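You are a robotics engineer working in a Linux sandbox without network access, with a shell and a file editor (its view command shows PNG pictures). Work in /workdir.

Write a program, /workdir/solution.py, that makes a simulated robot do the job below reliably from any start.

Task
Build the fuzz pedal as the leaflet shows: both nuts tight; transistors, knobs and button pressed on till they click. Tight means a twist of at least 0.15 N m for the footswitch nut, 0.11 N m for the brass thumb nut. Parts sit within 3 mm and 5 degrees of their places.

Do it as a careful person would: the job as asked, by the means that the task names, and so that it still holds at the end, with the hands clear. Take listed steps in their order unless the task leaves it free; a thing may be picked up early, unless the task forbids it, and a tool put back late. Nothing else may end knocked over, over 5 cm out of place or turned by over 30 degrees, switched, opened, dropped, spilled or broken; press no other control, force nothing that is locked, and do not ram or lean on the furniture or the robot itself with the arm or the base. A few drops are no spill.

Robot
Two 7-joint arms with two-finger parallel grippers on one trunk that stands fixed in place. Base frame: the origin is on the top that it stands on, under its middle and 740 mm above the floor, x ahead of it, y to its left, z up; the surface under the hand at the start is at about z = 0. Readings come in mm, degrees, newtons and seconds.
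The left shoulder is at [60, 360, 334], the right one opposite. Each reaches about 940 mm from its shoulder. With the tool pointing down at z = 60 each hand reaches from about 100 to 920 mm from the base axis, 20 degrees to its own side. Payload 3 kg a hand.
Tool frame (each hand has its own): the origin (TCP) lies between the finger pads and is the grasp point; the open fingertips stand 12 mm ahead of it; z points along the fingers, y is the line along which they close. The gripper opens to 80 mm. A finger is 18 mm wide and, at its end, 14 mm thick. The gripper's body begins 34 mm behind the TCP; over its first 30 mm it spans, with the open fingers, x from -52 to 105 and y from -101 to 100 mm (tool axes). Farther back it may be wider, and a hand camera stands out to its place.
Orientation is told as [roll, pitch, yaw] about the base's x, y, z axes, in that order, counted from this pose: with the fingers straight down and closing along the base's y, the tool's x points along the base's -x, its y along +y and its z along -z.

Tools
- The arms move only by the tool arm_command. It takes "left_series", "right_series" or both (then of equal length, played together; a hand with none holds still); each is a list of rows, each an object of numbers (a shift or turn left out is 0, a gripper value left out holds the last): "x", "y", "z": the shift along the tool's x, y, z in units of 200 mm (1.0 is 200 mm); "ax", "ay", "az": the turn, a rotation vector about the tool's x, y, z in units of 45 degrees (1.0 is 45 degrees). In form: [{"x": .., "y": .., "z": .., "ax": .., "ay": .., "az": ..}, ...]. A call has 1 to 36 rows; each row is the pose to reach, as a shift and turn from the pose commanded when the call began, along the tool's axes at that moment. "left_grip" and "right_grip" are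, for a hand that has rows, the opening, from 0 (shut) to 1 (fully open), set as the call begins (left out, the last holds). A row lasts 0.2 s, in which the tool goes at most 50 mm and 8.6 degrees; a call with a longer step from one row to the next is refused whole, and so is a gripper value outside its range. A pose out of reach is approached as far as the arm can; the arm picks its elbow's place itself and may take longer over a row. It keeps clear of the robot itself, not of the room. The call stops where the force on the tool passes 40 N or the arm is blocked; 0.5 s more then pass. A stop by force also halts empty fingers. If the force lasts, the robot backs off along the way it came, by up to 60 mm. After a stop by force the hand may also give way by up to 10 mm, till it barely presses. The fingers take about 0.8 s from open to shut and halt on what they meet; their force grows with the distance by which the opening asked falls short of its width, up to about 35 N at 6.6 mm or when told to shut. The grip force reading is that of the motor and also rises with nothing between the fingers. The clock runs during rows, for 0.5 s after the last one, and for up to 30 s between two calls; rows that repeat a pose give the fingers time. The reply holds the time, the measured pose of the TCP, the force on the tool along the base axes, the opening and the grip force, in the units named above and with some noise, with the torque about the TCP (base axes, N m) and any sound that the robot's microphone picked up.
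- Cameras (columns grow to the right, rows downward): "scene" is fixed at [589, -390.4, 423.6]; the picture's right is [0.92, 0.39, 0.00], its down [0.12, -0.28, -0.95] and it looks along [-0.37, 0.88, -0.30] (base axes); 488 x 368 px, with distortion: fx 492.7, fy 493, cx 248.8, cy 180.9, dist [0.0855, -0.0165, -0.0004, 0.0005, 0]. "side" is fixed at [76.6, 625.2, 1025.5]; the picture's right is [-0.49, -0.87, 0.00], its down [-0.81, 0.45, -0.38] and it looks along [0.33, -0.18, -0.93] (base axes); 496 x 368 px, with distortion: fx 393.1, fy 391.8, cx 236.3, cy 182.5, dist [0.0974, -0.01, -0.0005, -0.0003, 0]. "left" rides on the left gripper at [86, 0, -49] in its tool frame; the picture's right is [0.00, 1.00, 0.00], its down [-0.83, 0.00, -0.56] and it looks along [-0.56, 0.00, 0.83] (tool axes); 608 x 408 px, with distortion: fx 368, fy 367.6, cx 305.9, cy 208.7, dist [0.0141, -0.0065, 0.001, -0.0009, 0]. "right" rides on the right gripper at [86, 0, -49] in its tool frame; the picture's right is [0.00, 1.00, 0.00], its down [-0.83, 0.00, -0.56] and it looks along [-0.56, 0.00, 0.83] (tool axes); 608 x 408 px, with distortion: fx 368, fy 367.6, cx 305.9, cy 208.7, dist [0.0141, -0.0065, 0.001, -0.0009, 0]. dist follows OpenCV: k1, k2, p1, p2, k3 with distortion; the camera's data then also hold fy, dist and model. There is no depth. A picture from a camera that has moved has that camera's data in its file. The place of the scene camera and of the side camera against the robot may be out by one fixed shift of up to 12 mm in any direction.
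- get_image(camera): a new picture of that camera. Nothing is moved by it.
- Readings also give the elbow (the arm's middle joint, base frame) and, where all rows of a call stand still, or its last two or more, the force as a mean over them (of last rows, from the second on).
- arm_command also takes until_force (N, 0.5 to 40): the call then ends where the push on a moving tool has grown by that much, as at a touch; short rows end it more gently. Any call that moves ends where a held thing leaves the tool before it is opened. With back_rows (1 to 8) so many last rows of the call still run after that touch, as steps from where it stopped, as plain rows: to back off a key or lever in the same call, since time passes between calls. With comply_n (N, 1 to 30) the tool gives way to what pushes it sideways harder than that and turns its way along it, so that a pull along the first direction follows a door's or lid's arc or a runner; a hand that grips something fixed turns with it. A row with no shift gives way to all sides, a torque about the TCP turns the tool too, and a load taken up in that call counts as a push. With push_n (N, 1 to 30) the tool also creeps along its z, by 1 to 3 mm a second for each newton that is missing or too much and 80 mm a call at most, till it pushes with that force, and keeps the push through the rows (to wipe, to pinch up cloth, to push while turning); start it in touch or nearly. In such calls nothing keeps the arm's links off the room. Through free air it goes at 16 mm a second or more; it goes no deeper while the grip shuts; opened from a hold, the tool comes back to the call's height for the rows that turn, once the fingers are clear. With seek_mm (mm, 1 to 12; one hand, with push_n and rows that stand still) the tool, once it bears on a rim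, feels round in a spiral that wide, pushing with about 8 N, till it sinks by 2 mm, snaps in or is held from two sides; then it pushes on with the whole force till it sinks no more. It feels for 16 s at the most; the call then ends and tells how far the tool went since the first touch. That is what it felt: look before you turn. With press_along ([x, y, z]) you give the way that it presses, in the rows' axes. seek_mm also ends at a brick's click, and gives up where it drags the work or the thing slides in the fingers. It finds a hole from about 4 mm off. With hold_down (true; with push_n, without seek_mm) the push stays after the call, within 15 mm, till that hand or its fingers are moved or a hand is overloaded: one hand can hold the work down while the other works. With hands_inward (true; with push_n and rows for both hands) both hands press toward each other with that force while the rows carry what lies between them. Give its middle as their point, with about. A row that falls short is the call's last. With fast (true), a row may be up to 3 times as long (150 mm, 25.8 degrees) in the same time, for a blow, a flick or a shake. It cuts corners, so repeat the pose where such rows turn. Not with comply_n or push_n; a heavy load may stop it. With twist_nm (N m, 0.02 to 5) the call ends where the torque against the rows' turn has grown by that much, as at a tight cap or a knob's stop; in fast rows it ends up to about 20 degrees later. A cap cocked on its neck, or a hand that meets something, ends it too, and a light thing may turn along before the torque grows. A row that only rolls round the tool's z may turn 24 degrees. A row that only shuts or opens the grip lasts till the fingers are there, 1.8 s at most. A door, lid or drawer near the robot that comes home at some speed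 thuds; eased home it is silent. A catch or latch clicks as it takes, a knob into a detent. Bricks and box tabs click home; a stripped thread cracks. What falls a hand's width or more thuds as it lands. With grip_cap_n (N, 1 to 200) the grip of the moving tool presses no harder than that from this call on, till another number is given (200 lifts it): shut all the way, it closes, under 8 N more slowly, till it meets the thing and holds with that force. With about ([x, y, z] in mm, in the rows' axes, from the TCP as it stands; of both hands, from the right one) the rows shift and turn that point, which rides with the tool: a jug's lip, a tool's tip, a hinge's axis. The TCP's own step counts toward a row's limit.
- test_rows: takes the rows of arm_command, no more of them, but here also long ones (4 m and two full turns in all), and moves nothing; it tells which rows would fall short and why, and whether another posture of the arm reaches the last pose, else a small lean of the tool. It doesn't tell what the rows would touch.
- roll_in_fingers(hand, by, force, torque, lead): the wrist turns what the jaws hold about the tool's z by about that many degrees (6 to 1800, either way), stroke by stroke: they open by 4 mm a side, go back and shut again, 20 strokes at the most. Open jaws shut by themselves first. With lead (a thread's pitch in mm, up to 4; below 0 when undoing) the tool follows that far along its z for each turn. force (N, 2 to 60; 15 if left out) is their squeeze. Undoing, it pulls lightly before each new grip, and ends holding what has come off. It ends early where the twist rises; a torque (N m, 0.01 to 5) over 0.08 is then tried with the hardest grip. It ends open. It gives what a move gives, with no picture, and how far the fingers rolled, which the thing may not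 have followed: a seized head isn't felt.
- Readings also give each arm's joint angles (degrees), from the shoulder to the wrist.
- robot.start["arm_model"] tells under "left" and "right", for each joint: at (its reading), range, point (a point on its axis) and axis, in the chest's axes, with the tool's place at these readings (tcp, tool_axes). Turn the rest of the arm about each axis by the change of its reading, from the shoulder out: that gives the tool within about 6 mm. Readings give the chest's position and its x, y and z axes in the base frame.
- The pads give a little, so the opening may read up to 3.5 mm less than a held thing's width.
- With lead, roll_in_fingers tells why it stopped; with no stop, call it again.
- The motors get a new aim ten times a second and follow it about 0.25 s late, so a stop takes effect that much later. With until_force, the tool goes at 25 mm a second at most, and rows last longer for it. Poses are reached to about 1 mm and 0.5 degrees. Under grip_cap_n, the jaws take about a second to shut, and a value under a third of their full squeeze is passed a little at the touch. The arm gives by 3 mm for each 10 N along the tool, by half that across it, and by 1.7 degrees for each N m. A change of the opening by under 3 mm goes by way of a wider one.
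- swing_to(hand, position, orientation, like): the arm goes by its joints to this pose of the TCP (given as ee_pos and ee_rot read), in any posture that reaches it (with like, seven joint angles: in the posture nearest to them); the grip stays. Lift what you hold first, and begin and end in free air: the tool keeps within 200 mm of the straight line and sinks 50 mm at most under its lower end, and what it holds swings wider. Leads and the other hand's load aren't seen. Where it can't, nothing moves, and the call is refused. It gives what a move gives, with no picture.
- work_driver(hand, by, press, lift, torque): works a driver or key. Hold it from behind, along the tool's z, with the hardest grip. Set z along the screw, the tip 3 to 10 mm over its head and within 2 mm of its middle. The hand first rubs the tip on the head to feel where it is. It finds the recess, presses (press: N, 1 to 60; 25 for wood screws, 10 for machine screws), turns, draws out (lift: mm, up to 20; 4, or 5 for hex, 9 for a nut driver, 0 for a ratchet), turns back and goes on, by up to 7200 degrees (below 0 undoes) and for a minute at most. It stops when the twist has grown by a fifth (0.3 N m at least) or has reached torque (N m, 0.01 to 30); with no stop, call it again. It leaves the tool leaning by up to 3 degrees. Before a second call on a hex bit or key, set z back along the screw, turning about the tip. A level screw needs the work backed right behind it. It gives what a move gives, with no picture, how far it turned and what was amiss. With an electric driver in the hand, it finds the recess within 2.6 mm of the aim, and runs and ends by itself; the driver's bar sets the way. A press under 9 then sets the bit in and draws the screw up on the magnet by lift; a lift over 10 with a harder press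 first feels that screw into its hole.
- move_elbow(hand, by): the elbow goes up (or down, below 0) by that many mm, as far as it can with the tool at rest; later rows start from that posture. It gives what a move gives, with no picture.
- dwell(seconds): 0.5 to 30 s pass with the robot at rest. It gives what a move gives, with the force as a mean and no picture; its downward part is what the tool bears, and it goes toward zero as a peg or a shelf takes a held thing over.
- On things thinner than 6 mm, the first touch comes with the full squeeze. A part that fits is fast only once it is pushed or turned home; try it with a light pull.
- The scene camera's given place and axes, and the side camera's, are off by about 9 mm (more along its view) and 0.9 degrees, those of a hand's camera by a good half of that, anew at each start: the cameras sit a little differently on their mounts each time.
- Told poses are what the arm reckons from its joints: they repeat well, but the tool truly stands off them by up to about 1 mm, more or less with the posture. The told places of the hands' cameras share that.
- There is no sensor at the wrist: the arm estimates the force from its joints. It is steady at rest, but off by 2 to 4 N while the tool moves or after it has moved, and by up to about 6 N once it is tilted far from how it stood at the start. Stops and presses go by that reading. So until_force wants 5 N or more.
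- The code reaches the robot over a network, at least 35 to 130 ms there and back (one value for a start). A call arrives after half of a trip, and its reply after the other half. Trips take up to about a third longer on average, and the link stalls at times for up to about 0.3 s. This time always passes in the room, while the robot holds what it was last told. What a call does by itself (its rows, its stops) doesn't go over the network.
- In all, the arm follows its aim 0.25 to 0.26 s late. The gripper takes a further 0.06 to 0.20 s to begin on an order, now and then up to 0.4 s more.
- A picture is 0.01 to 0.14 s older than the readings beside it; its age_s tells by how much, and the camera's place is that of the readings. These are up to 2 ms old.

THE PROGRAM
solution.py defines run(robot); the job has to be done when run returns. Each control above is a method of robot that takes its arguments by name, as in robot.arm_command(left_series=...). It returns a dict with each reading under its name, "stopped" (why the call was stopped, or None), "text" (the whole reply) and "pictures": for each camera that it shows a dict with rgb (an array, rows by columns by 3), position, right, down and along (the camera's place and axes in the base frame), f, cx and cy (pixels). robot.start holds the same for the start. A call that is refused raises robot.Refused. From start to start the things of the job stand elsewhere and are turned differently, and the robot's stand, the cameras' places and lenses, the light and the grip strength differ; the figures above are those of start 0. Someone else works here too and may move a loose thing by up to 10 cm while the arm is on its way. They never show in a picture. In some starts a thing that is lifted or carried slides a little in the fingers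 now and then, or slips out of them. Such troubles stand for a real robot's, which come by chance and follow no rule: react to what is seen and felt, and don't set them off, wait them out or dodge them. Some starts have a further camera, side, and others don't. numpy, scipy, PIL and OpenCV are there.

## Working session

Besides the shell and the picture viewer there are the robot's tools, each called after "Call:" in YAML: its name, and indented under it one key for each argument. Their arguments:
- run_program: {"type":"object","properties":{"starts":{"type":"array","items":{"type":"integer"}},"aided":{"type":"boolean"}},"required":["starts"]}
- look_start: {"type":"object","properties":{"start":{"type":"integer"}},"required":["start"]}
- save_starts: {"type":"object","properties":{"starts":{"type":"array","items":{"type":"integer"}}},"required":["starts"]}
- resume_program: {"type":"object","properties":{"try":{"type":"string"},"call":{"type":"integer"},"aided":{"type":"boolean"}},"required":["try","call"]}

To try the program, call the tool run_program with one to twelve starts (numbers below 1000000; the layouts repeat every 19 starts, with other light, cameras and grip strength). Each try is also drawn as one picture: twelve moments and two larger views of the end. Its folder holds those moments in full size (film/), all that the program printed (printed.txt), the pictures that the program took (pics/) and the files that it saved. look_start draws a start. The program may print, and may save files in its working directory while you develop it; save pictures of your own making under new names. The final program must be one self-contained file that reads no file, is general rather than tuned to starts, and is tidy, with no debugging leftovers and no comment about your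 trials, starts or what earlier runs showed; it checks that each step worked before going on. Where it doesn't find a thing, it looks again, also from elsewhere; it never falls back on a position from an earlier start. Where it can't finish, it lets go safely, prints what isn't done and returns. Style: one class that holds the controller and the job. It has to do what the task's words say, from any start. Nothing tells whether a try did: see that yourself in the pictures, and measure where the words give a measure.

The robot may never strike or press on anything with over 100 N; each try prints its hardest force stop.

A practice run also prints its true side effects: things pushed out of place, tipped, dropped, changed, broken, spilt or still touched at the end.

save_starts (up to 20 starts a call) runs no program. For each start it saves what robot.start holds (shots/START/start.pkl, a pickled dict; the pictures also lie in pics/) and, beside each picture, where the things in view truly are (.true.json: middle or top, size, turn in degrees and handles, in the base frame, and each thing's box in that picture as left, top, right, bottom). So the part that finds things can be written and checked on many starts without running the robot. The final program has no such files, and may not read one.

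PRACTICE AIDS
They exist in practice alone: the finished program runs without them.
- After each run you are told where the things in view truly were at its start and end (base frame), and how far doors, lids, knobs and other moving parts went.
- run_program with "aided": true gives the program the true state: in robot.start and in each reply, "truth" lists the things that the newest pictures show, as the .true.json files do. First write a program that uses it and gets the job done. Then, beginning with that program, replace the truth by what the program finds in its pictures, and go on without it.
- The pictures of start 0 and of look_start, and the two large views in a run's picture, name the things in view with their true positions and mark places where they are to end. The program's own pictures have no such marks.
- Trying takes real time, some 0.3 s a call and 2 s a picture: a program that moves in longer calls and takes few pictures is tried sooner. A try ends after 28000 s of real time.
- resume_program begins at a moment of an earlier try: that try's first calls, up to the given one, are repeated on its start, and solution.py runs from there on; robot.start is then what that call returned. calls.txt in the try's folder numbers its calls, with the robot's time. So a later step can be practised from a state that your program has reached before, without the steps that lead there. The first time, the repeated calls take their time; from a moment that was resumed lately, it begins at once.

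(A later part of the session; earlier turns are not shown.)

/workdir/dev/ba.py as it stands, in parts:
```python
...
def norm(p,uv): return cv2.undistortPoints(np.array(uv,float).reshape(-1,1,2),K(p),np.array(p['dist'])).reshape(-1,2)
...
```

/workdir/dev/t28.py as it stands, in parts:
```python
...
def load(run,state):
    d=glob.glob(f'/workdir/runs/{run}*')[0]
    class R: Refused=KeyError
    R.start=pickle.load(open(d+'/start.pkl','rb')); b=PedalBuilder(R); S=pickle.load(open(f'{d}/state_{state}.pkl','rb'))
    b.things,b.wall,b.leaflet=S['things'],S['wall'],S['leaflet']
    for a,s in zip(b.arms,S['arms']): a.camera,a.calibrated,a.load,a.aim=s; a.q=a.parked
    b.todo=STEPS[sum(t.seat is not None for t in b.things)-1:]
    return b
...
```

```bash
cd /workdir; cp -r final final_v4; cp solution.py solution_final_v4.py; cat dev/ends.py; cat dev/sheet.py; ls runs/082_start248 runs/082_start248/film; head -c 1500 runs/082_start248/calls.txt
```

```text
import sys,cv2,numpy as np,glob
run=sys.argv[1]; T=[]
for s in sys.argv[2:]:
    f=glob.glob(f'/workdir/runs/{run}_start{s}/film.png')[0]; im=cv2.imread(f)[600:,:640]; cv2.putText(im,s,(4,20),0,.7,(0,255,255),2); T.append(im)
while len(T)%2: T.append(T[0]*0)
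cv2.imwrite('/workdir/pics/s.png',np.vstack([np.hstack(T[r:r+2]) for r in range(0,len(T),2)]))
import sys,cv2,numpy as np,glob
run=sys.argv[1]; T=[]
for n in sys.argv[2:]:
    r=run
    if ':' in n: r,n=n.split(':')
    f=glob.glob(f'/workdir/runs/{r}*/pics/{int(n):03d}_*.png')[0]; im=cv2.resize(cv2.imread(f),(380,255),interpolation=cv2.INTER_AREA); cv2.putText(im,f.split('/')[-1],(4,16),0,.5,(0,255,255),1); T.append(im)
while len(T)%4: T.append(T[0]*0)
cv2.imwrite('/workdir/pics/s.png',np.vstack([np.hstack(T[r:r+4]) for r in range(0,len(T),4)]))
runs/082_start248:
calls.txt
film
film.png
pics
printed.txt
solution.py

runs/082_start248/film:
00_0s.png
01_37s.png
02_107s.png
03_165s.png
04_232s.png
05_326s.png
06_457s.png
07_631s.png
08_870s.png
09_1018s.png
10_1191s.png
11_1353s.png
1 1.6 s arm_command
2 2.6 s arm_command
3 3.7 s arm_command
4 5.8 s swing_to
5 7.3 s swing_to
6 7.4 s get_image
7 10.3 s swing_to
8 10.4 s get_image
9 13.7 s swing_to
10 13.7 s get_image
11 15.0 s swing_to
12 15.0 s get_image
13 17.2 s swing_to
14 17.3 s get_image
15 20.3 s swing_to
16 20.3 s get_image
17 21.8 s swing_to
18 21.9 s get_image
19 25.6 s swing_to
20 25.6 s get_image
21 27.6 s swing_to
22 27.6 s get_image
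23 30.6 s swing_to
24 30.7 s get_image
25 33.0 s swing_to
26 33.1 s get_image
27 35.6 s swing_to
28 37.5 s swing_to
29 37.5 s get_image
30 39.1 s swing_to
31 39.2 s get_image
32 41.7 s swing_to
33 41.8 s get_image
34 45.0 s swing_to
35 45.1 s get_image
36 77.2 s swing_to
37 77.2 s get_image
38 79.4 s swing_to
39 79.4 s get_image
40 81.1 s swing_to
41 81.2 s get_image
42 84.3 s swing_to
43 84.3 s get_image
44 88.1 s swing_to
45 88.1 s get_image
46 90.5 s swing_to
47 90.5 s get_image
48 92.7 s swing_to
49 93.9 s swing_to
50 94.0 s get_image
51 101.4 s swing_to
52 104.1 s swing_to
53 106.8 s swing_to
54 106.9 s get_image
55 108.8 s swing_to
56 108.9 s get_image
57 110.1 s swing_to
58 110.2 s get_image
59 111.9 s swing_to
60 111.9 s get_image
61 115.2 s swing_to
62 115.2 s get_image
63 117.1 s swing_to
64 117.2 s get_image
65 120.5 s swing_to
66 120.5 s get_image
67 124.0 s swing_to
68 124.0 s get_image
69 155.7 s swing_to
70 157.3 s swing_to
71 160.1 s swing_to
72 161.9 s swing_to
73 162.0 s get_image
74 163.5 s arm_command
75 163.6 s get_image
76 165.3 s arm_comman
```

View /workdir/runs/082_start248/film.png

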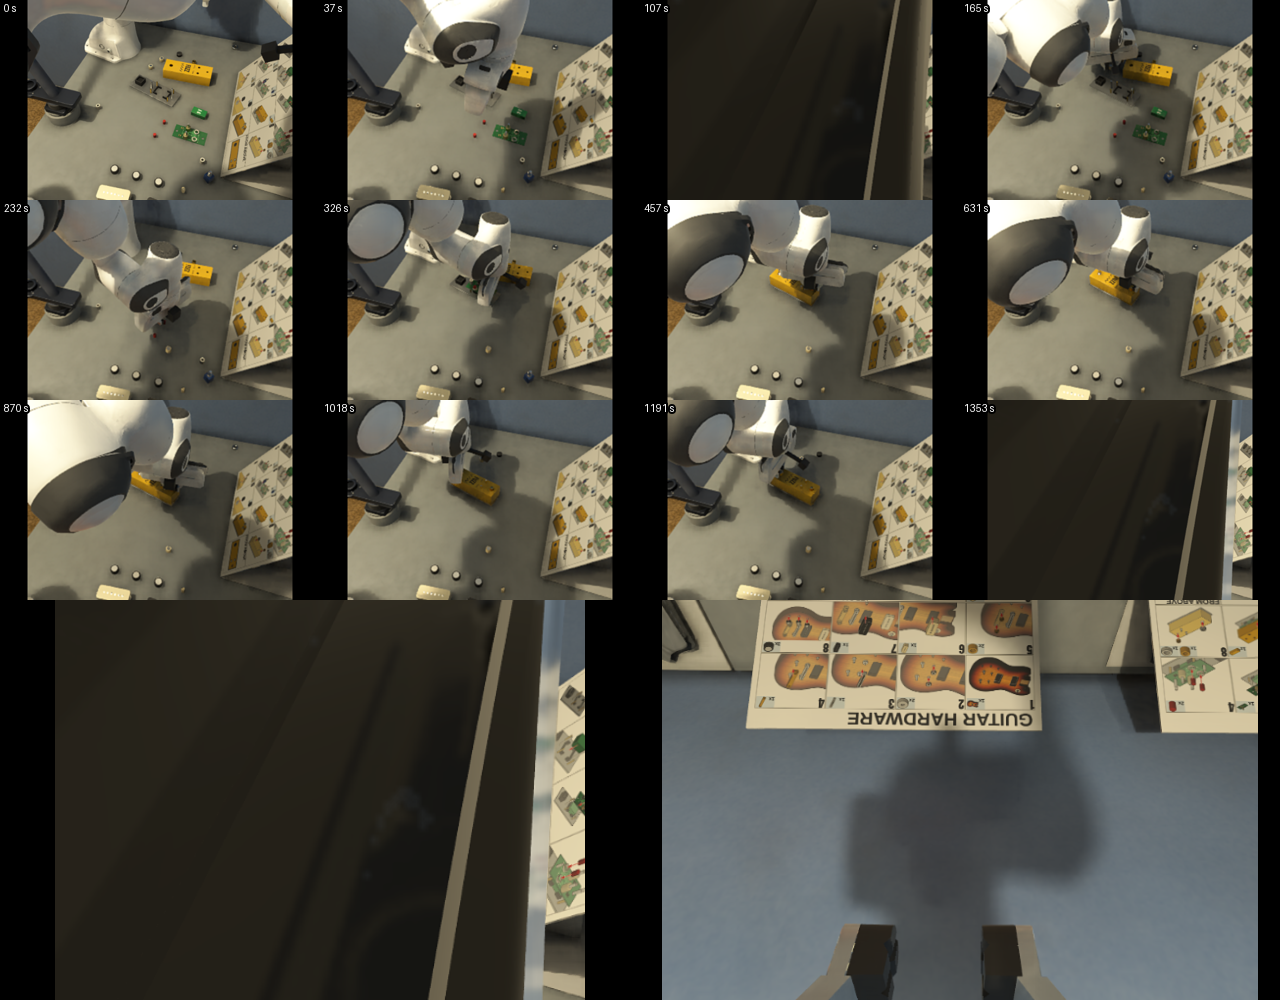

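```bash
cd /workdir; ls runs/082_start248/pics | tail -14; cat runs/082_start248/printed.txt | tail -5; tail -12 runs/082_start248/calls.txt
python3 - <<'E'
import cv2,glob,numpy as np
T=[]
for s in range(246,256):
    f=sorted(glob.glob(f'/workdir/runs/082_start{s}/pics/*.png'), key=lambda p:int(p.split('/')[-1].split('_')[0]))[-2]
    im=cv2.resize(cv2.imread(f),(456,306),interpolation=cv2.INTER_AREA); cv2.putText(im,f'{s} '+f.split('/')[-1],(4,16),0,.5,(0,255,255),1); T.append(im)
while len(T)%3: T.append(T[0]*0)
cv2.imwrite('/workdir/pics/s.png',np.vstack([np.hstack(T[r:r+3]) for r in range(0,len(T),3)]))
E
```

```text
887_right.json
887_right.png
890_right.json
890_right.png
897_right.json
897_right.png
899_right.json
899_right.png
902_right.json
902_right.png
906_right.json
906_right.png
908_right.json
908_right.png
Fitted the thumb nut.
Fitted the footswitch nut.
Fitted the knob.
Fitted the knob.
Fitted the button.
851 1340.1 s swing_to
852 1340.2 s get_image
853 1342.1 s arm_command
854 1342.1 s get_image
855 1343.2 s arm_command
856 1345.1 s arm_command
857 1346.6 s arm_command
858 1347.8 s arm_command
859 1349.0 s arm_command
860 1350.7 s swing_to
861 1352.6 s swing_to
862 1353.5 s swing_to
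```

View /workdir/pics/s.png

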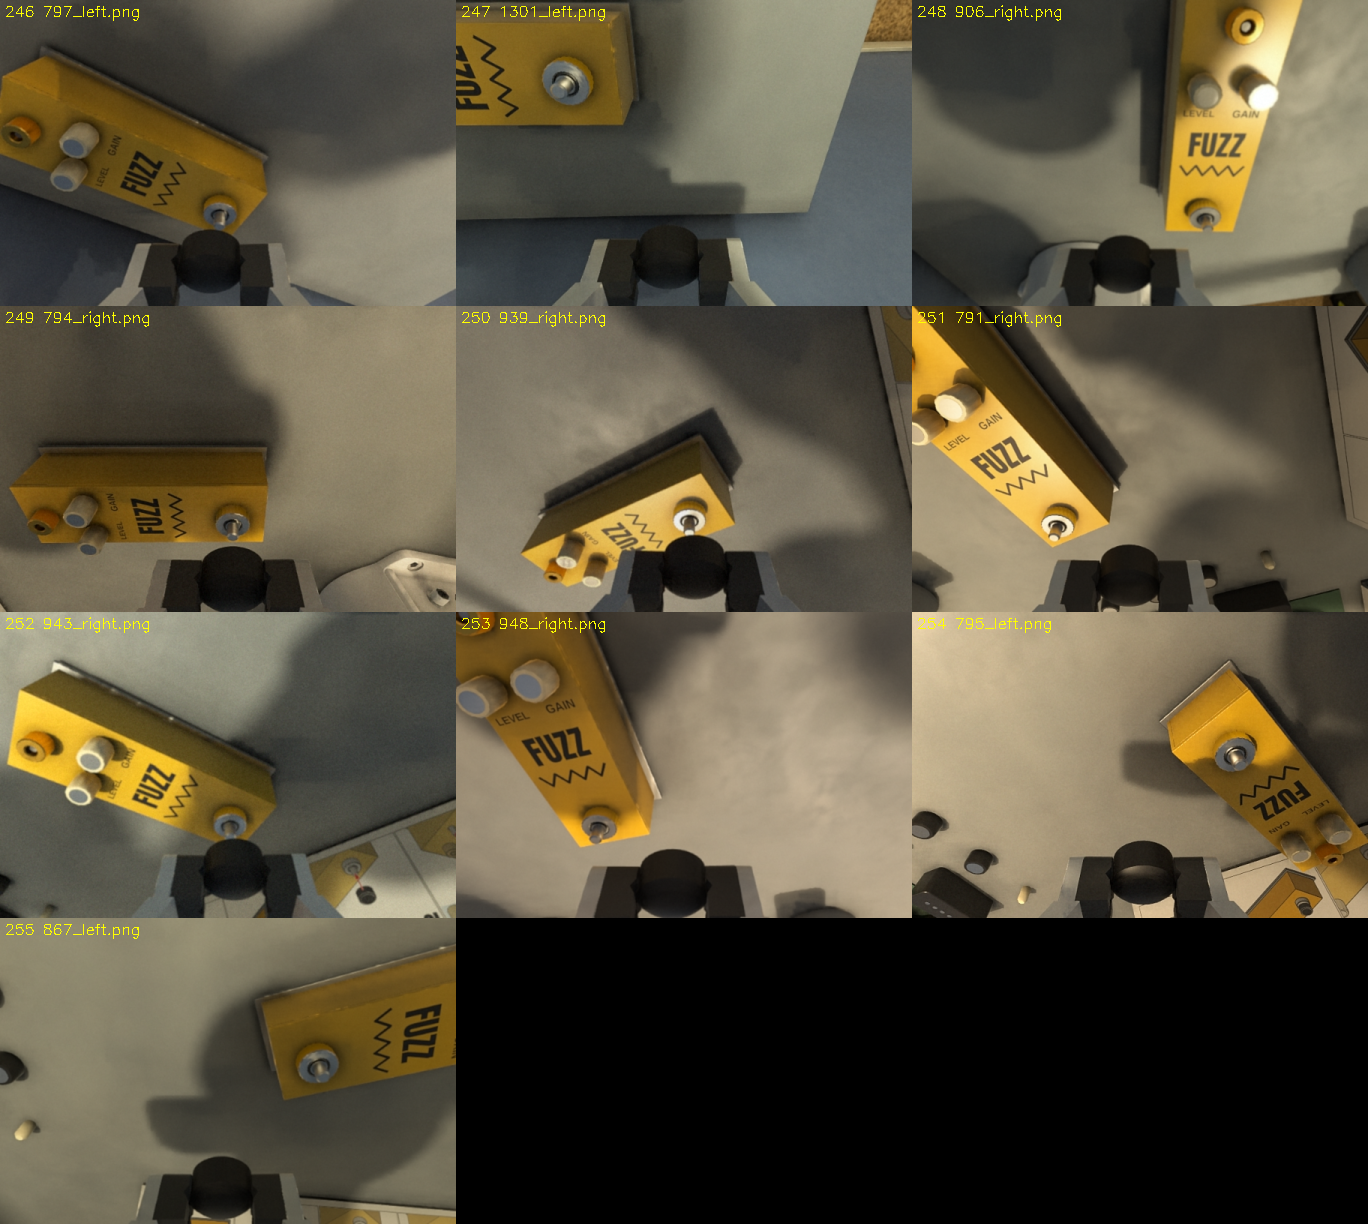

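```bash
cd /workdir; f=$(ls shots/*/pics/*.true.json | head -1); python3 -c "
import json,sys
d=json.load(open('$f')); print(json.dumps(d)[:1500])"; grep -rl "truly" runs --include=*.txt | head; ls dev; ls runs | tail -50 | tr '\n' ' '
```

```text
{"time_s": 0.0, "things": [{"name": "pedal base", "centre": [224.0, 680.0, 29.0], "size": [64.0, 180.0, 57.0], "yaw": -179.0, "tilt": 0, "foot_top_z": [0.0, 57.0], "box": [242, 165, 391, 216]}, {"name": "pedal battery", "centre": [407.0, 278.0, 9.0], "size": [26.0, 48.0, 18.0], "yaw": 88.0, "tilt": 0, "foot_top_z": [0.0, 18.0], "box": [32, 278, 66, 309]}, {"name": "fuzz circuit board", "centre": [267.0, 398.0, 18.0], "size": [46.0, 103.0, 36.0], "yaw": 128.0, "tilt": 0, "foot_top_z": [0.0, 36.0], "box": [58, 180, 147, 247]}, {"name": "spacer", "centre": [439.0, 615.0, 9.0], "size": [13.0, 13.0, 17.0], "yaw": 2.0, "tilt": 0, "foot_top_z": [0.0, 17.0], "box": [269, 300, 278, 314]}, {"name": "spacer", "centre": [382.0, 512.0, 9.0], "size": [13.0, 13.0, 17.0], "yaw": 148.0, "tilt": 0, "foot_top_z": [0.0, 17.0], "box": [196, 274, 208, 289]}, {"name": "footswitch", "centre": [213.0, 314.0, 25.0], "size": [20.0, 20.0, 50.0], "yaw": 126.0, "tilt": 0, "foot_top_z": [0.0, 50.0], "box": [-7, 170, 33, 204]}, {"name": "pedal cover", "centre": [398.0, 704.0, 22.0], "size": [56.0, 172.0, 43.0], "yaw": -91.0, "tilt": 0, "foot_top_z": [0.0, 43.0], "box": [311, 242, 357, 345]}, {"name": "transistor", "centre": [411.0, 457.0, 8.0], "size": [10.0, 10.0, 15.0], "yaw": 12.0, "tilt": 0, "foot_top_z": [0.0, 15.0], "box": [165, 289, 174, 300]}, {"name": "pedal knob", "centre": [212.0, 530.0, 8.0], "size": [17.0, 17.0, 15.0], "yaw": 126.0, "tilt": 0, "foot_top_z": [0.0, 15.0], "box": [187, 174, 204, 1
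all5.sh
all5b.sh
ba.py
balls.py
dev0.py
e1.py
e10.py
e11.py
e12.py
e13.py
e14.py
e15.py
e16.py
e17.py
e18.py
e19.py
e2.py
e20.py
e21.py
e22.py
e23.py
e24.py
e3.py
e30.py
e31.py
e32.py
e33.py
e34.py
e35.py
e36.py
e37.py
e4.py
e5.py
e6.py
e7.py
e8.py
e9.py
ed.py
ends.py
full.py
geo.py
keep.pkl
kin0.py
lib0.py
mk.sh
moved.py
off.py
off2.py
p.sh
p60.py
p61.py
p62.py
p63.py
p64.py
p65.py
p66.py
prof.py
sb.sh
screw.sh
sheet.py
show.py
t1.py
t10.py
t11.py
t12.py
t13.py
t14.py
t14b.py
t15.py
t16.py
t17.py
t18.py
t19.py
t2.py
t20.py
t21.py
t22.py
t23.py
t24.py
t25.py
t26.py
t27.py
t28.py
t29.py
t3.py
t30.py
t31.py
t32.py
t33.py
t34.py
t35.py
t36.py
t37.py
t38.py
t39.py
t4.py
t40.py
t41.py
t42.py
t43.py
t44.py
t45.py
t46.py
t47.py
t48.py
t49.py
t5.py
t50.py
t51.py
t5b.py
t6.py
t60.py
t61.py
t62.py
t63.py
t64.py
t65.py
t66.py
t67.py
t68.py
t69.py
t7.py
t70.py
t71.py
t72.py
t8.py
t9.py
truth.py
why.py
x_cover.py
x_skew.py
074_start216 074_start217 074_start218 074_start219 074_start220 074_start221 075_start214 076_start0 077_start222 077_start223 077_start224 077_start225 077_start226 077_start227 077_start228 077_start229 077_start230 077_start231 077_start232 077_start233 078_start228 079_start0 079_start16 079_start2 079_start9 080_start0 080_start4 080_start9 081_start234 081_start235 081_start236 081_start237 081_start238 081_start239 081_start240 081_start241 081_start242 081_start243 081_start244 081_start245 082_start246 082_start247 082_start248 082_start249 082_start250 082_start251 082_start252 082_start253 082_start254 082_start255 
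```

```bash
cd /workdir; python3 - <<'E'
import numpy as np
# end lists as reported: base (x,y,turn), then parts
R={
246:((351,716,-90),dict(battery=[(382,717,15,-90)],board=[(379,716,44,-90)],footswitch=[(288,717,43,180)],cover=[(351,717,28,-90)],knob=[(389,702,59),(389,731,59)],fnut=[(288,717,53)],tnut=[(421,716,54)],button=[(288,717,67)])),
247:((182,673,-91),dict(battery=[(211,673,15,-91)],board=[(209,672,44,-91)],spacer=[(251,671,37),(168,673,37)],footswitch=[(120,674,43,-94)],cover=[(181,673,28,-91)],transistor=[(192,686,36),(191,659,36)],knob=[(220,686,59),(219,657,59)],fnut=[(120,674,53)],tnut=[(252,672,54)],button=[(120,674,67)])),
248:((251,184,-107),dict(battery=[(279,176,15,-107)],board=[(277,176,44,-107)],spacer=[(238,188,37),(318,164,37)],footswitch=[(191,202,43,161)],cover=[(250,184,28,-107)],transistor=[(256,168,36),(264,194,36)],fnut=[(191,202,53)],button=[(191,202,67)])),
249:((314,184,-86),dict(battery=[(344,186,15,-86)],board=[(341,186,44,-87)],spacer=[(299,183,37),(383,188,37)],footswitch=[(251,180,43,3)],cover=[(313,184,28,-86)],transistor=[(323,198,36)],knob=[(351,201,59),(352,172,59)],fnut=[(251,180,53)],tnut=[(383,188,54)],button=[(251,180,67)])),
250:((285,210,91),dict(battery=[(255,210,15,91)],board=[(258,210,44,90)],spacer=[(300,210,37),(216,209,37)],footswitch=[(347,210,43,177)],cover=[(286,210,28,90)],transistor=[(276,196,36),(276,223,36)],knob=[(248,224,59),(248,195,59)],fnut=[(347,210,53)],tnut=[(215,209,54)],button=[(347,210,67)])),
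251:((309,113,1),dict(battery=[(308,143,15,1)],board=[(309,141,44,1)],spacer=[(308,183,37),(309,99,37)],footswitch=[(310,51,43,91)],cover=[(309,113,28,2)],transistor=[(296,123,36),(323,124,36)],knob=[(323,152,59),(294,151,59)],fnut=[(310,51,53)],tnut=[(307,183,54)],button=[(310,51,67)])),
252:((336,138,117),dict(battery=[(310,125,15,117)],board=[(312,126,44,117)],spacer=[(274,106,37),(349,145,37)],footswitch=[(391,167,43,-66)],cover=[(337,138,28,117)],transistor=[(334,122,36),(322,146,36)],knob=[(296,134,59),(310,108,59)],fnut=[(391,167,53)],tnut=[(274,106,54)],button=[(391,167,67)])),
253:((379,163,-91),dict(battery=[(408,163,15,-91)],board=[(406,163,44,-91)],spacer=[(365,163,37),(449,162,37)],footswitch=[(317,164,43,-92)],cover=[(379,164,28,-91)],transistor=[(389,177,36),(388,150,36)],knob=[(416,149,59),(417,178,59)],fnut=[(317,164,53)],tnut=[(449,162,54)],button=[(317,164,67)])),
254:((397,164,-75),dict(battery=[(426,172,15,-76)],board=[(424,172,44,-75)],spacer=[(384,161,37),(466,182,37)],footswitch=[(337,149,43,104)],cover=[(398,165,28,-75)],transistor=[(411,155,36),(404,181,36)],knob=[(438,161,59),(431,189,59)],fnut=[(337,149,53)],tnut=[(465,182,54)],button=[(337,149,67)])),
255:((273,149,24),dict(battery=[(261,177,15,24)],board=[(261,175,44,24)],spacer=[(244,214,37),(279,137,37)],footswitch=[(298,93,43,110)],cover=[(273,150,28,24)],transistor=[(281,165,36),(256,154,36)],knob=[(244,179,59),(270,191,59)],fnut=[(298,93,53)],tnut=[(244,213,54)],button=[(298,93,67)])),
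}
S=dict(battery=[(30,0,15)],board=[(27.5,0,44)],spacer=[(-14,0,37),(70,0,37)],footswitch=[(-62,0,43)],cover=[(0,0,28)],transistor=[(10,13.5,36),(10,-13.5,36)],knob=[(38,14.5,59),(38,-14.5,59)],fnut=[(-62,0,53)],tnut=[(70,0,54)],button=[(-62,0,67)])
for s,((bx,by,bt),P) in R.items():
    a=np.radians(bt+90); worst=0; ang={}
    for k,L in P.items():
        for p in L:
            dx,dy=p[0]-bx,p[1]-by; l=np.array([dx*np.cos(a)+dy*np.sin(a),-dx*np.sin(a)+dy*np.cos(a),p[2]])
            worst=max(worst,min(np.linalg.norm(l-q) for q in S[k]))
            if len(p)>3: m=90 if k=='footswitch' else 360; ang[k]=(p[3]-bt+m/2)%m-m/2
    print(s,'worst mm %.1f'%worst,ang,'unlisted:',[k for k in S if len(P.get(k,[]))<len(S[k])])
E
```

```text
246 worst mm 1.4 {'battery': 0.0, 'board': 0.0, 'footswitch': 0.0, 'cover': 0.0} unlisted: ['spacer', 'transistor']
247 worst mm 1.3 {'battery': 0.0, 'board': 0.0, 'footswitch': -3.0, 'cover': 0.0} unlisted: []
248 worst mm 1.0 {'battery': 0.0, 'board': 0.0, 'footswitch': -2.0, 'cover': 0.0} unlisted: ['knob', 'tnut']
249 worst mm 1.2 {'battery': 0.0, 'board': -1.0, 'footswitch': -1.0, 'cover': 0.0} unlisted: ['transistor']
250 worst mm 1.3 {'battery': 0.0, 'board': -1.0, 'footswitch': -4.0, 'cover': -1.0} unlisted: []
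251 worst mm 1.0 {'battery': 0.0, 'board': 0.0, 'footswitch': 0.0, 'cover': 1.0} unlisted: []
252 worst mm 1.3 {'battery': 0.0, 'board': 0.0, 'footswitch': -3.0, 'cover': 0.0} unlisted: []
253 worst mm 1.4 {'battery': 0.0, 'board': 0.0, 'footswitch': -1.0, 'cover': 0.0} unlisted: []
254 worst mm 1.7 {'battery': -1.0, 'board': 0.0, 'footswitch': -1.0, 'cover': 0.0} unlisted: []
255 worst mm 1.6 {'battery': 0.0, 'board': 0.0, 'footswitch': -4.0, 'cover': 0.0} unlisted: []
```

```bash
cd /workdir; python3 - <<'E'
import cv2,glob,numpy as np,json
def num(p): return int(p.split('/')[-1].split('_')[0])
T=[]
for s in (246,249,247):
    F=sorted(glob.glob(f'/workdir/runs/082_start{s}/pics/*.png'), key=num)
    last=None
    for f in F:
        if num(f)<80: continue
        im=cv2.imread(f).astype(float); p=im[330:400,280:330].reshape(-1,3).mean(0)
        if p[0]>1.9*p[2] and p[0]>40: last=f; print(s,f.split('/')[-1],p.round())
    i=F.index(last)
    for f in F[i-1:i+2]:
        im=cv2.resize(cv2.imread(f),(456,306),interpolation=cv2.INTER_AREA); cv2.putText(im,f'{s} '+f.split('/')[-1],(4,16),0,.5,(0,255,255),1); T.append(im)
cv2.imwrite('/workdir/pics/s.png',np.vstack([np.hstack(T[r:r+3]) for r in range(0,len(T),3)]))
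E
cat $(ls runs/082_start249/pics/*.json | sed -n 60p)
```

```text
{"position": [404.5, 219.6, 42.4], "right": [0.2555, 0.9668, -0.0017], "down": [0.5912, -0.1548, 0.7915], "along": [0.7649, -0.2032, -0.6111], "f": 368.0, "cx": 305.9, "cy": 208.7, "fy": 367.6, "dist": [0.0141, -0.0065, 0.001, -0.0009, 0], "model": "radial", "age_s": 0.073}Traceback (most recent call last):
  File "<stdin>", line 11, in <module>
ValueError: None is not in list
```

View /workdir/pics/s.png

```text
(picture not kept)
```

```bash
cd /workdir; python3 - <<'E'
import cv2,glob,numpy as np,json
def num(p): return int(p.split('/')[-1].split('_')[0])
T=[]
for s in (246,249,247):
    F=sorted(glob.glob(f'/workdir/runs/082_start{s}/pics/*.png'), key=num)
    for i,f in enumerate(F):
        if num(f)<200: continue
        im=cv2.imread(f).astype(float); y=((im[...,2]>2*im[...,0])&(im[...,1]>1.5*im[...,0]))[200:,200:400].mean()
        if y>0.6: break
    print(s,[g.split('/')[-1] for g in F[i-8:i+2]])
    for f in F[i-5:i-1]:
        im=cv2.resize(cv2.imread(f),(380,255),interpolation=cv2.INTER_AREA); cv2.putText(im,f'{s} '+f.split('/')[-1],(4,16),0,.5,(0,255,255),1); T.append(im)
cv2.imwrite('/workdir/pics/s.png',np.vstack([np.hstack(T[r:r+4]) for r in range(0,len(T),4)]))
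E
```

```text
246 ['328_left.png', '331_left.png', '333_left.png', '337_left.png', '341_left.png', '343_left.png', '349_left.png', '355_left.png', '357_left.png', '360_left.png']
249 ['276_right.png', '278_right.png', '281_right.png', '284_right.png', '287_right.png', '289_right.png', '296_right.png', '298_right.png', '301_right.png', '304_right.png']
247 ['637_left.png', '681_left.png', '683_left.png', '686_left.png', '690_left.png', '692_left.png', '698_left.png', '701_left.png', '703_left.png', '706_left.png']
```

View /workdir/pics/s.png

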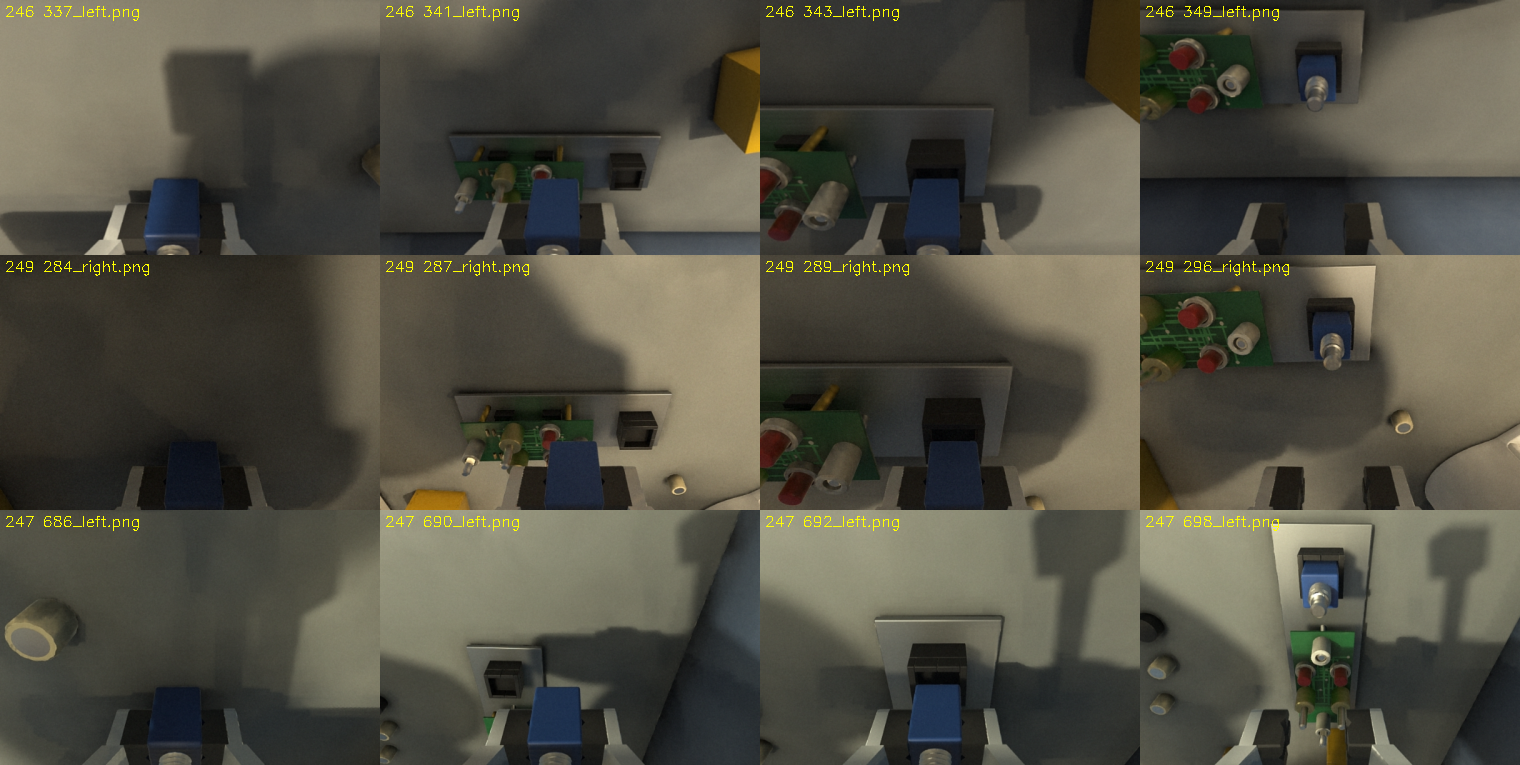

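```bash
cd /workdir; python3 - <<'E'
import glob
def num(p): return int(p.split('/')[-1].split('_')[0])
F=[f for f in sorted(glob.glob('/workdir/runs/082_start249/pics/*.png'), key=num) if num(f)>0]
C=open('/workdir/runs/082_start249/calls.txt').read().splitlines()
G=[c for c in C if 'get_image' in c]
print(len(F),len(G))
i=[num(f) for f in F].index(289); n=int(G[i].split()[0]); print('\n'.join(C[n-1:n+8]))
E
cat > dev/x_play.py <<'E'
def run(robot):
    print(robot.start['right_ee_pos'], robot.start['right_finger_gap'])
    for sign, count in ((1, 14), (-1, 24)):
        for _ in range(count):
            robot.arm_command(right_series=[{'az': sign * 1.15 / 45}] * 2)
            reply = robot.get_image(camera='right')
            yaws = {t['name']: t['yaw'] for t in reply['truth'] if t['name'] in ('pedal base', 'footswitch')}
            print(sign, reply['right_ee_rot'][2], yaws, (yaws.get('footswitch', 0) - yaws.get('pedal base', 0) + 45) % 90 - 45)
E
```

```text
186 186
258 423.8 s get_image
259 424.9 s arm_command
260 425.7 s arm_command
261 427.4 s arm_command
262 428.7 s arm_command
263 429.9 s arm_command
264 430.8 s arm_command
265 430.9 s get_image
266 435.4 s swing_to
```

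```bash
cd /workdir; cmp solution.py solution_final_v4.py && cp dev/x_play.py solution.py
```

```text
(no output)
```

Call:
resume_program:
  try: "082_start249"
  call: 261
  aided: true

```text
start 249: the program crashed; ended at 429 s after 2 calls; force stops 0; side effects: fz switch is still touched; picture: runs/083_start249/film.png
truly, at the start (base frame, mm): pedal base middle [313.0, 183.0, 29.0], turned -86.0 degrees; pedal battery middle [438.0, 264.0, 9.0], turned 89.0 degrees; fuzz circuit board middle [319.0, 403.0, 18.0], turned -67.0 degrees; spacer middle [266.0, 48.0, 9.0], turned -40.0 degrees; spacer middle [477.0, 159.0, 9.0], turned -134.0 degrees; footswitch middle [331.0, 304.0, 25.0], turned 2.0 degrees; pedal cover middle [459.0, 393.0, 22.0], turned 177.0 degrees; transistor middle [209.0, 416.0, 8.0], turned 64.0 degrees; pedal knob middle [135.0, 436.0, 8.0], turned -178.0 degrees; transistor middle [496.0, 196.0, 8.0], turned 79.0 degrees; pedal knob middle [183.0, 267.0, 8.0], turned -23.0 degrees; footswitch nut middle [444.0, 525.0, 5.0], turned 117.0 degrees; brass thumb nut middle [304.0, 545.0, 6.0], turned 101.0 degrees; footswitch button middle [349.0, 531.0, 6.0], turned 172.0 degrees; switch tip middle [436.0, -35.0, 9.0], turned -90.0 degrees; control knob middle [366.0, -35.0, 8.0], turned -90.0 degrees
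truly, at the end (base frame, mm): pedal base middle [313.0, 183.0, 29.0], turned -86.0 degrees; pedal battery middle [343.0, 185.0, 15.0], turned -86.0 degrees; fuzz circuit board middle [340.0, 186.0, 44.0], turned -85.0 degrees; spacer middle [299.0, 182.0, 37.0], turned 41.0 degrees; spacer middle [383.0, 189.0, 37.0], turned -130.0 degrees; footswitch middle [251.0, 178.0, 43.0], turned 3.0 degrees; pedal cover middle [459.0, 393.0, 22.0], turned 177.0 degrees; transistor middle [324.0, 171.0, 36.0], turned 38.0 degrees; pedal knob middle [135.0, 436.0, 8.0], turned -178.0 degrees; transistor middle [322.0, 197.0, 36.0], turned 115.0 degrees; pedal knob middle [183.0, 267.0, 8.0], turned -23.0 degrees; footswitch nut middle [444.0, 525.0, 5.0], turned 117.0 degrees; brass thumb nut middle [304.0, 545.0, 6.0], turned 101.0 degrees; footswitch button middle [349.0, 531.0, 6.0], turned 172.0 degrees; control knob middle [236.0, -35.0, 8.0], turned -90.0 degrees; control knob middle [301.0, -35.0, 8.0], turned -90.0 degrees
[250.7, 178.6, 40.2] 19.5
Traceback (most recent call last):
  File "solution.py", line 8, in run
    print(sign, reply['right_ee_rot'][2], yaws, (yaws.get('footswitch', 0) - yaws.get('pedal base', 0) + 45) % 90 - 45)
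                ~~~~~^^^^^^^^^^^^^^^^
KeyError: 'right_ee_rot'
```

```bash
cd /workdir; cp solution_final_v4.py solution.py; cat runs/083*/printed.txt
```

```text
[250.7, 178.6, 40.2] 19.5
Traceback (most recent call last):
  File "solution.py", line 8, in run
    print(sign, reply['right_ee_rot'][2], yaws, (yaws.get('footswitch', 0) - yaws.get('pedal base', 0) + 45) % 90 - 45)
                ~~~~~^^^^^^^^^^^^^^^^
KeyError: 'right_ee_rot'
```

```bash
cd /workdir; cat > dev/x_play.py <<'E'
def run(robot):
    for sign, count in ((1, 12), (-1, 22)):
        for _ in range(count):
            moved = robot.arm_command(right_series=[{'az': sign * 1.15 / 45}] * 2)
            reply = robot.get_image(camera='right')
            yaws = {t['name']: t['yaw'] for t in reply.get('truth', []) if t['name'] in ('pedal base', 'footswitch')}
            print(sign, moved['right_ee_rot'][2], yaws, (yaws.get('footswitch', 0) - yaws.get('pedal base', 0) + 45) % 90 - 45)
E
cp dev/x_play.py solution.py
```

```text
(no output)
```

Call:
resume_program:
  try: "082_start249"
  call: 261
  aided: true

```text
start 249: the program ran to its end; ended at 464 s after 68 calls; force stops 0; side effects: fz switch is still touched; picture: runs/084_start249/film.png
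truly, at the start (base frame, mm): pedal base middle [313.0, 183.0, 29.0], turned -86.0 degrees; pedal battery middle [438.0, 264.0, 9.0], turned 89.0 degrees; fuzz circuit board middle [319.0, 403.0, 18.0], turned -67.0 degrees; spacer middle [266.0, 48.0, 9.0], turned -40.0 degrees; spacer middle [477.0, 159.0, 9.0], turned -134.0 degrees; footswitch middle [331.0, 304.0, 25.0], turned 2.0 degrees; pedal cover middle [459.0, 393.0, 22.0], turned 177.0 degrees; transistor middle [209.0, 416.0, 8.0], turned 64.0 degrees; pedal knob middle [135.0, 436.0, 8.0], turned -178.0 degrees; transistor middle [496.0, 196.0, 8.0], turned 79.0 degrees; pedal knob middle [183.0, 267.0, 8.0], turned -23.0 degrees; footswitch nut middle [444.0, 525.0, 5.0], turned 117.0 degrees; brass thumb nut middle [304.0, 545.0, 6.0], turned 101.0 degrees; footswitch button middle [349.0, 531.0, 6.0], turned 172.0 degrees; switch tip middle [436.0, -35.0, 9.0], turned -90.0 degrees; control knob middle [366.0, -35.0, 8.0], turned -90.0 degrees
truly, at the end (base frame, mm): pedal base middle [311.0, 189.0, 29.0], turned -79.0 degrees; pedal battery middle [340.0, 194.0, 15.0], turned -79.0 degrees; fuzz circuit board middle [338.0, 194.0, 44.0], turned -79.0 degrees; spacer middle [297.0, 186.0, 37.0], turned 44.0 degrees; spacer middle [380.0, 202.0, 37.0], turned -128.0 degrees; footswitch middle [250.0, 178.0, 43.0], turned 15.0 degrees; pedal cover middle [459.0, 393.0, 22.0], turned 177.0 degrees; transistor middle [323.0, 177.0, 36.0], turned 43.0 degrees; pedal knob middle [135.0, 436.0, 8.0], turned -178.0 degrees; transistor middle [318.0, 204.0, 36.0], turned 121.0 degrees; pedal knob middle [183.0, 267.0, 8.0], turned -23.0 degrees; footswitch nut middle [444.0, 525.0, 5.0], turned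 117.0 degrees; brass thumb nut middle [304.0, 545.0, 6.0], turned 101.0 degrees; footswitch button middle [349.0, 531.0, 6.0], turned 172.0 degrees; control knob middle [236.0, -35.0, 8.0], turned -90.0 degrees; control knob middle [301.0, -35.0, 8.0], turned -90.0 degrees
1 92.6 {'pedal base': -86.0, 'footswitch': 3.0} -1.0
1 91.6 {'pedal base': -86.0, 'footswitch': 2.0} -2.0
1 90.4 {'pedal base': -86.0, 'footswitch': 1.0} -3.0
1 89.4 {'pedal base': -86.0, 'footswitch': -1.0} -5.0
1 88.3 {'pedal base': -87.0, 'footswitch': -2.0} -5.0
1 86.9 {'pedal base': -89.0, 'footswitch': -3.0} -4.0
1 85.9 {'pedal base': -90.0, 'footswitch': -4.0} -4.0
1 84.5 {'pedal base': -91.0, 'footswitch': -5.0} -4.0
1 83.5 {'pedal base': -92.0, 'footswitch': -6.0} -4.0
1 82.2 {'pedal base': -93.0, 'footswitch': -7.0} -4.0
1 81.2 {'pedal base': -94.0, 'footswitch': -8.0} -4.0
1 80.0 {'pedal base': -95.0, 'footswitch': -10.0} -5.0
-1 80.5 {'pedal base': -95.0, 'footswitch': -9.0} -4.0
-1 82.1 {'pedal base': -95.0, 'footswitch': -8.0} -3.0
-1 83.4 {'pedal base': -95.0, 'footswitch': -6.0} -1.0
-1 84.4 {'pedal base': -95.0, 'footswitch': -5.0} 0.0
-1 85.8 {'pedal base': -95.0, 'footswitch': -4.0} 1.0
-1 86.8 {'pedal base': -95.0, 'footswitch': -3.0} 2.0
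-1 87.8 {'pedal base': -95.0, 'footswitch': -2.0} 3.0
-1 88.8 {'pedal base': -95.0, 'footswitch': -1.0} 4.0
-1 90.1 {'pedal base': -94.0, 'footswitch': 0.0} 4.0
-1 91.1 {'pedal base': -93.0, 'footswitch': 1.0} 4.0
-1 92.6 {'pedal base': -92.0, 'footswitch': 3.0} 5.0
-1 93.6 {'pedal base': -91.0, 'footswitch': 4.0} 5.0
-1 95.0 {'pedal base': -89.0, 'footswitch': 5.0} 4.0
-1 96.0 {'pedal base': -88.0, 'footswitch': 6.0} 4.0
-1 97.0 {'pedal base': -87.0, 'footswitch': 7.0} 4.0
-1 98.3 {'pedal base': -86.0, 'footswitch': 8.0} 4.0
-1 99.4 {'pedal base': -85.0, 'footswitch': 9.0} 4.0
-1 100.3 {'pedal base': -84.0, 'footswitch': 10.0} 4.0
-1 101.7 {'pedal base': -83.0, 'footswitch': 12.0} 5.0
-1 102.7 {'pedal base': -82.0, 'footswitch': 12.0} 4.0
-1 103.8 {'pedal base': -81.0, 'footswitch': 14.0} 5.0
-1 105.1 {'pedal base': -79.0, 'footswitch': 15.0} 4.0
```

```bash
cd /workdir; cp solution_final_v4.py solution.py; cat runs/084*/printed.txt
```

```text
1 92.6 {'pedal base': -86.0, 'footswitch': 3.0} -1.0
1 91.6 {'pedal base': -86.0, 'footswitch': 2.0} -2.0
1 90.4 {'pedal base': -86.0, 'footswitch': 1.0} -3.0
1 89.4 {'pedal base': -86.0, 'footswitch': -1.0} -5.0
1 88.3 {'pedal base': -87.0, 'footswitch': -2.0} -5.0
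1 86.9 {'pedal base': -89.0, 'footswitch': -3.0} -4.0
1 85.9 {'pedal base': -90.0, 'footswitch': -4.0} -4.0
1 84.5 {'pedal base': -91.0, 'footswitch': -5.0} -4.0
1 83.5 {'pedal base': -92.0, 'footswitch': -6.0} -4.0
1 82.2 {'pedal base': -93.0, 'footswitch': -7.0} -4.0
1 81.2 {'pedal base': -94.0, 'footswitch': -8.0} -4.0
1 80.0 {'pedal base': -95.0, 'footswitch': -10.0} -5.0
-1 80.5 {'pedal base': -95.0, 'footswitch': -9.0} -4.0
-1 82.1 {'pedal base': -95.0, 'footswitch': -8.0} -3.0
-1 83.4 {'pedal base': -95.0, 'footswitch': -6.0} -1.0
-1 84.4 {'pedal base': -95.0, 'footswitch': -5.0} 0.0
-1 85.8 {'pedal base': -95.0, 'footswitch': -4.0} 1.0
-1 86.8 {'pedal base': -95.0, 'footswitch': -3.0} 2.0
-1 87.8 {'pedal base': -95.0, 'footswitch': -2.0} 3.0
-1 88.8 {'pedal base': -95.0, 'footswitch': -1.0} 4.0
-1 90.1 {'pedal base': -94.0, 'footswitch': 0.0} 4.0
-1 91.1 {'pedal base': -93.0, 'footswitch': 1.0} 4.0
-1 92.6 {'pedal base': -92.0, 'footswitch': 3.0} 5.0
-1 93.6 {'pedal base': -91.0, 'footswitch': 4.0} 5.0
-1 95.0 {'pedal base': -89.0, 'footswitch': 5.0} 4.0
-1 96.0 {'pedal base': -88.0, 'footswitch': 6.0} 4.0
-1 97.0 {'pedal base': -87.0, 'footswitch': 7.0} 4.0
-1 98.3 {'pedal base': -86.0, 'footswitch': 8.0} 4.0
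-1 99.4 {'pedal base': -85.0, 'footswitch': 9.0} 4.0
-1 100.3 {'pedal base': -84.0, 'footswitch': 10.0} 4.0
-1 101.7 {'pedal base': -83.0, 'footswitch': 12.0} 5.0
-1 102.7 {'pedal base': -82.0, 'footswitch': 12.0} 4.0
-1 103.8 {'pedal base': -81.0, 'footswitch': 14.0} 5.0
-1 105.1 {'pedal base': -79.0, 'footswitch': 15.0} 4.0
```

```bash
cd /workdir; python3 - <<'E'
import cv2,glob,numpy as np,json
def num(p): return int(p.split('/')[-1].split('_')[0])
F=[f for f in sorted(glob.glob('/workdir/runs/082_start247/pics/*.png'), key=num) if num(f)>0]
sel=[]
for f in F:
    if not 130<num(f)<690: continue
    d=json.load(open(f[:-4]+'.json'))
    if d['position'][2]<150: sel.append(f)
print(len(sel),[num(f) for f in sel])
T=[]
for f in sel[:64]:
    im=cv2.imread(f)[130:,164:444]; im=cv2.resize(im,(190,189),interpolation=cv2.INTER_AREA); cv2.putText(im,str(num(f)),(4,16),0,.5,(0,255,255),1); T.append(im)
while len(T)%8: T.append(T[0]*0)
cv2.imwrite('/workdir/pics/s.png',np.vstack([np.hstack(T[r:r+8]) for r in range(0,len(T),8)]))
E
```

```text
68 [151, 155, 170, 172, 176, 181, 190, 192, 195, 254, 257, 272, 275, 285, 288, 291, 299, 315, 327, 330, 375, 377, 380, 396, 399, 411, 413, 416, 422, 438, 441, 446, 462, 465, 477, 480, 491, 493, 496, 507, 509, 512, 522, 524, 527, 532, 542, 545, 555, 557, 560, 565, 572, 574, 577, 583, 592, 594, 597, 602, 616, 626, 628, 631, 637, 681, 683, 686]
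```

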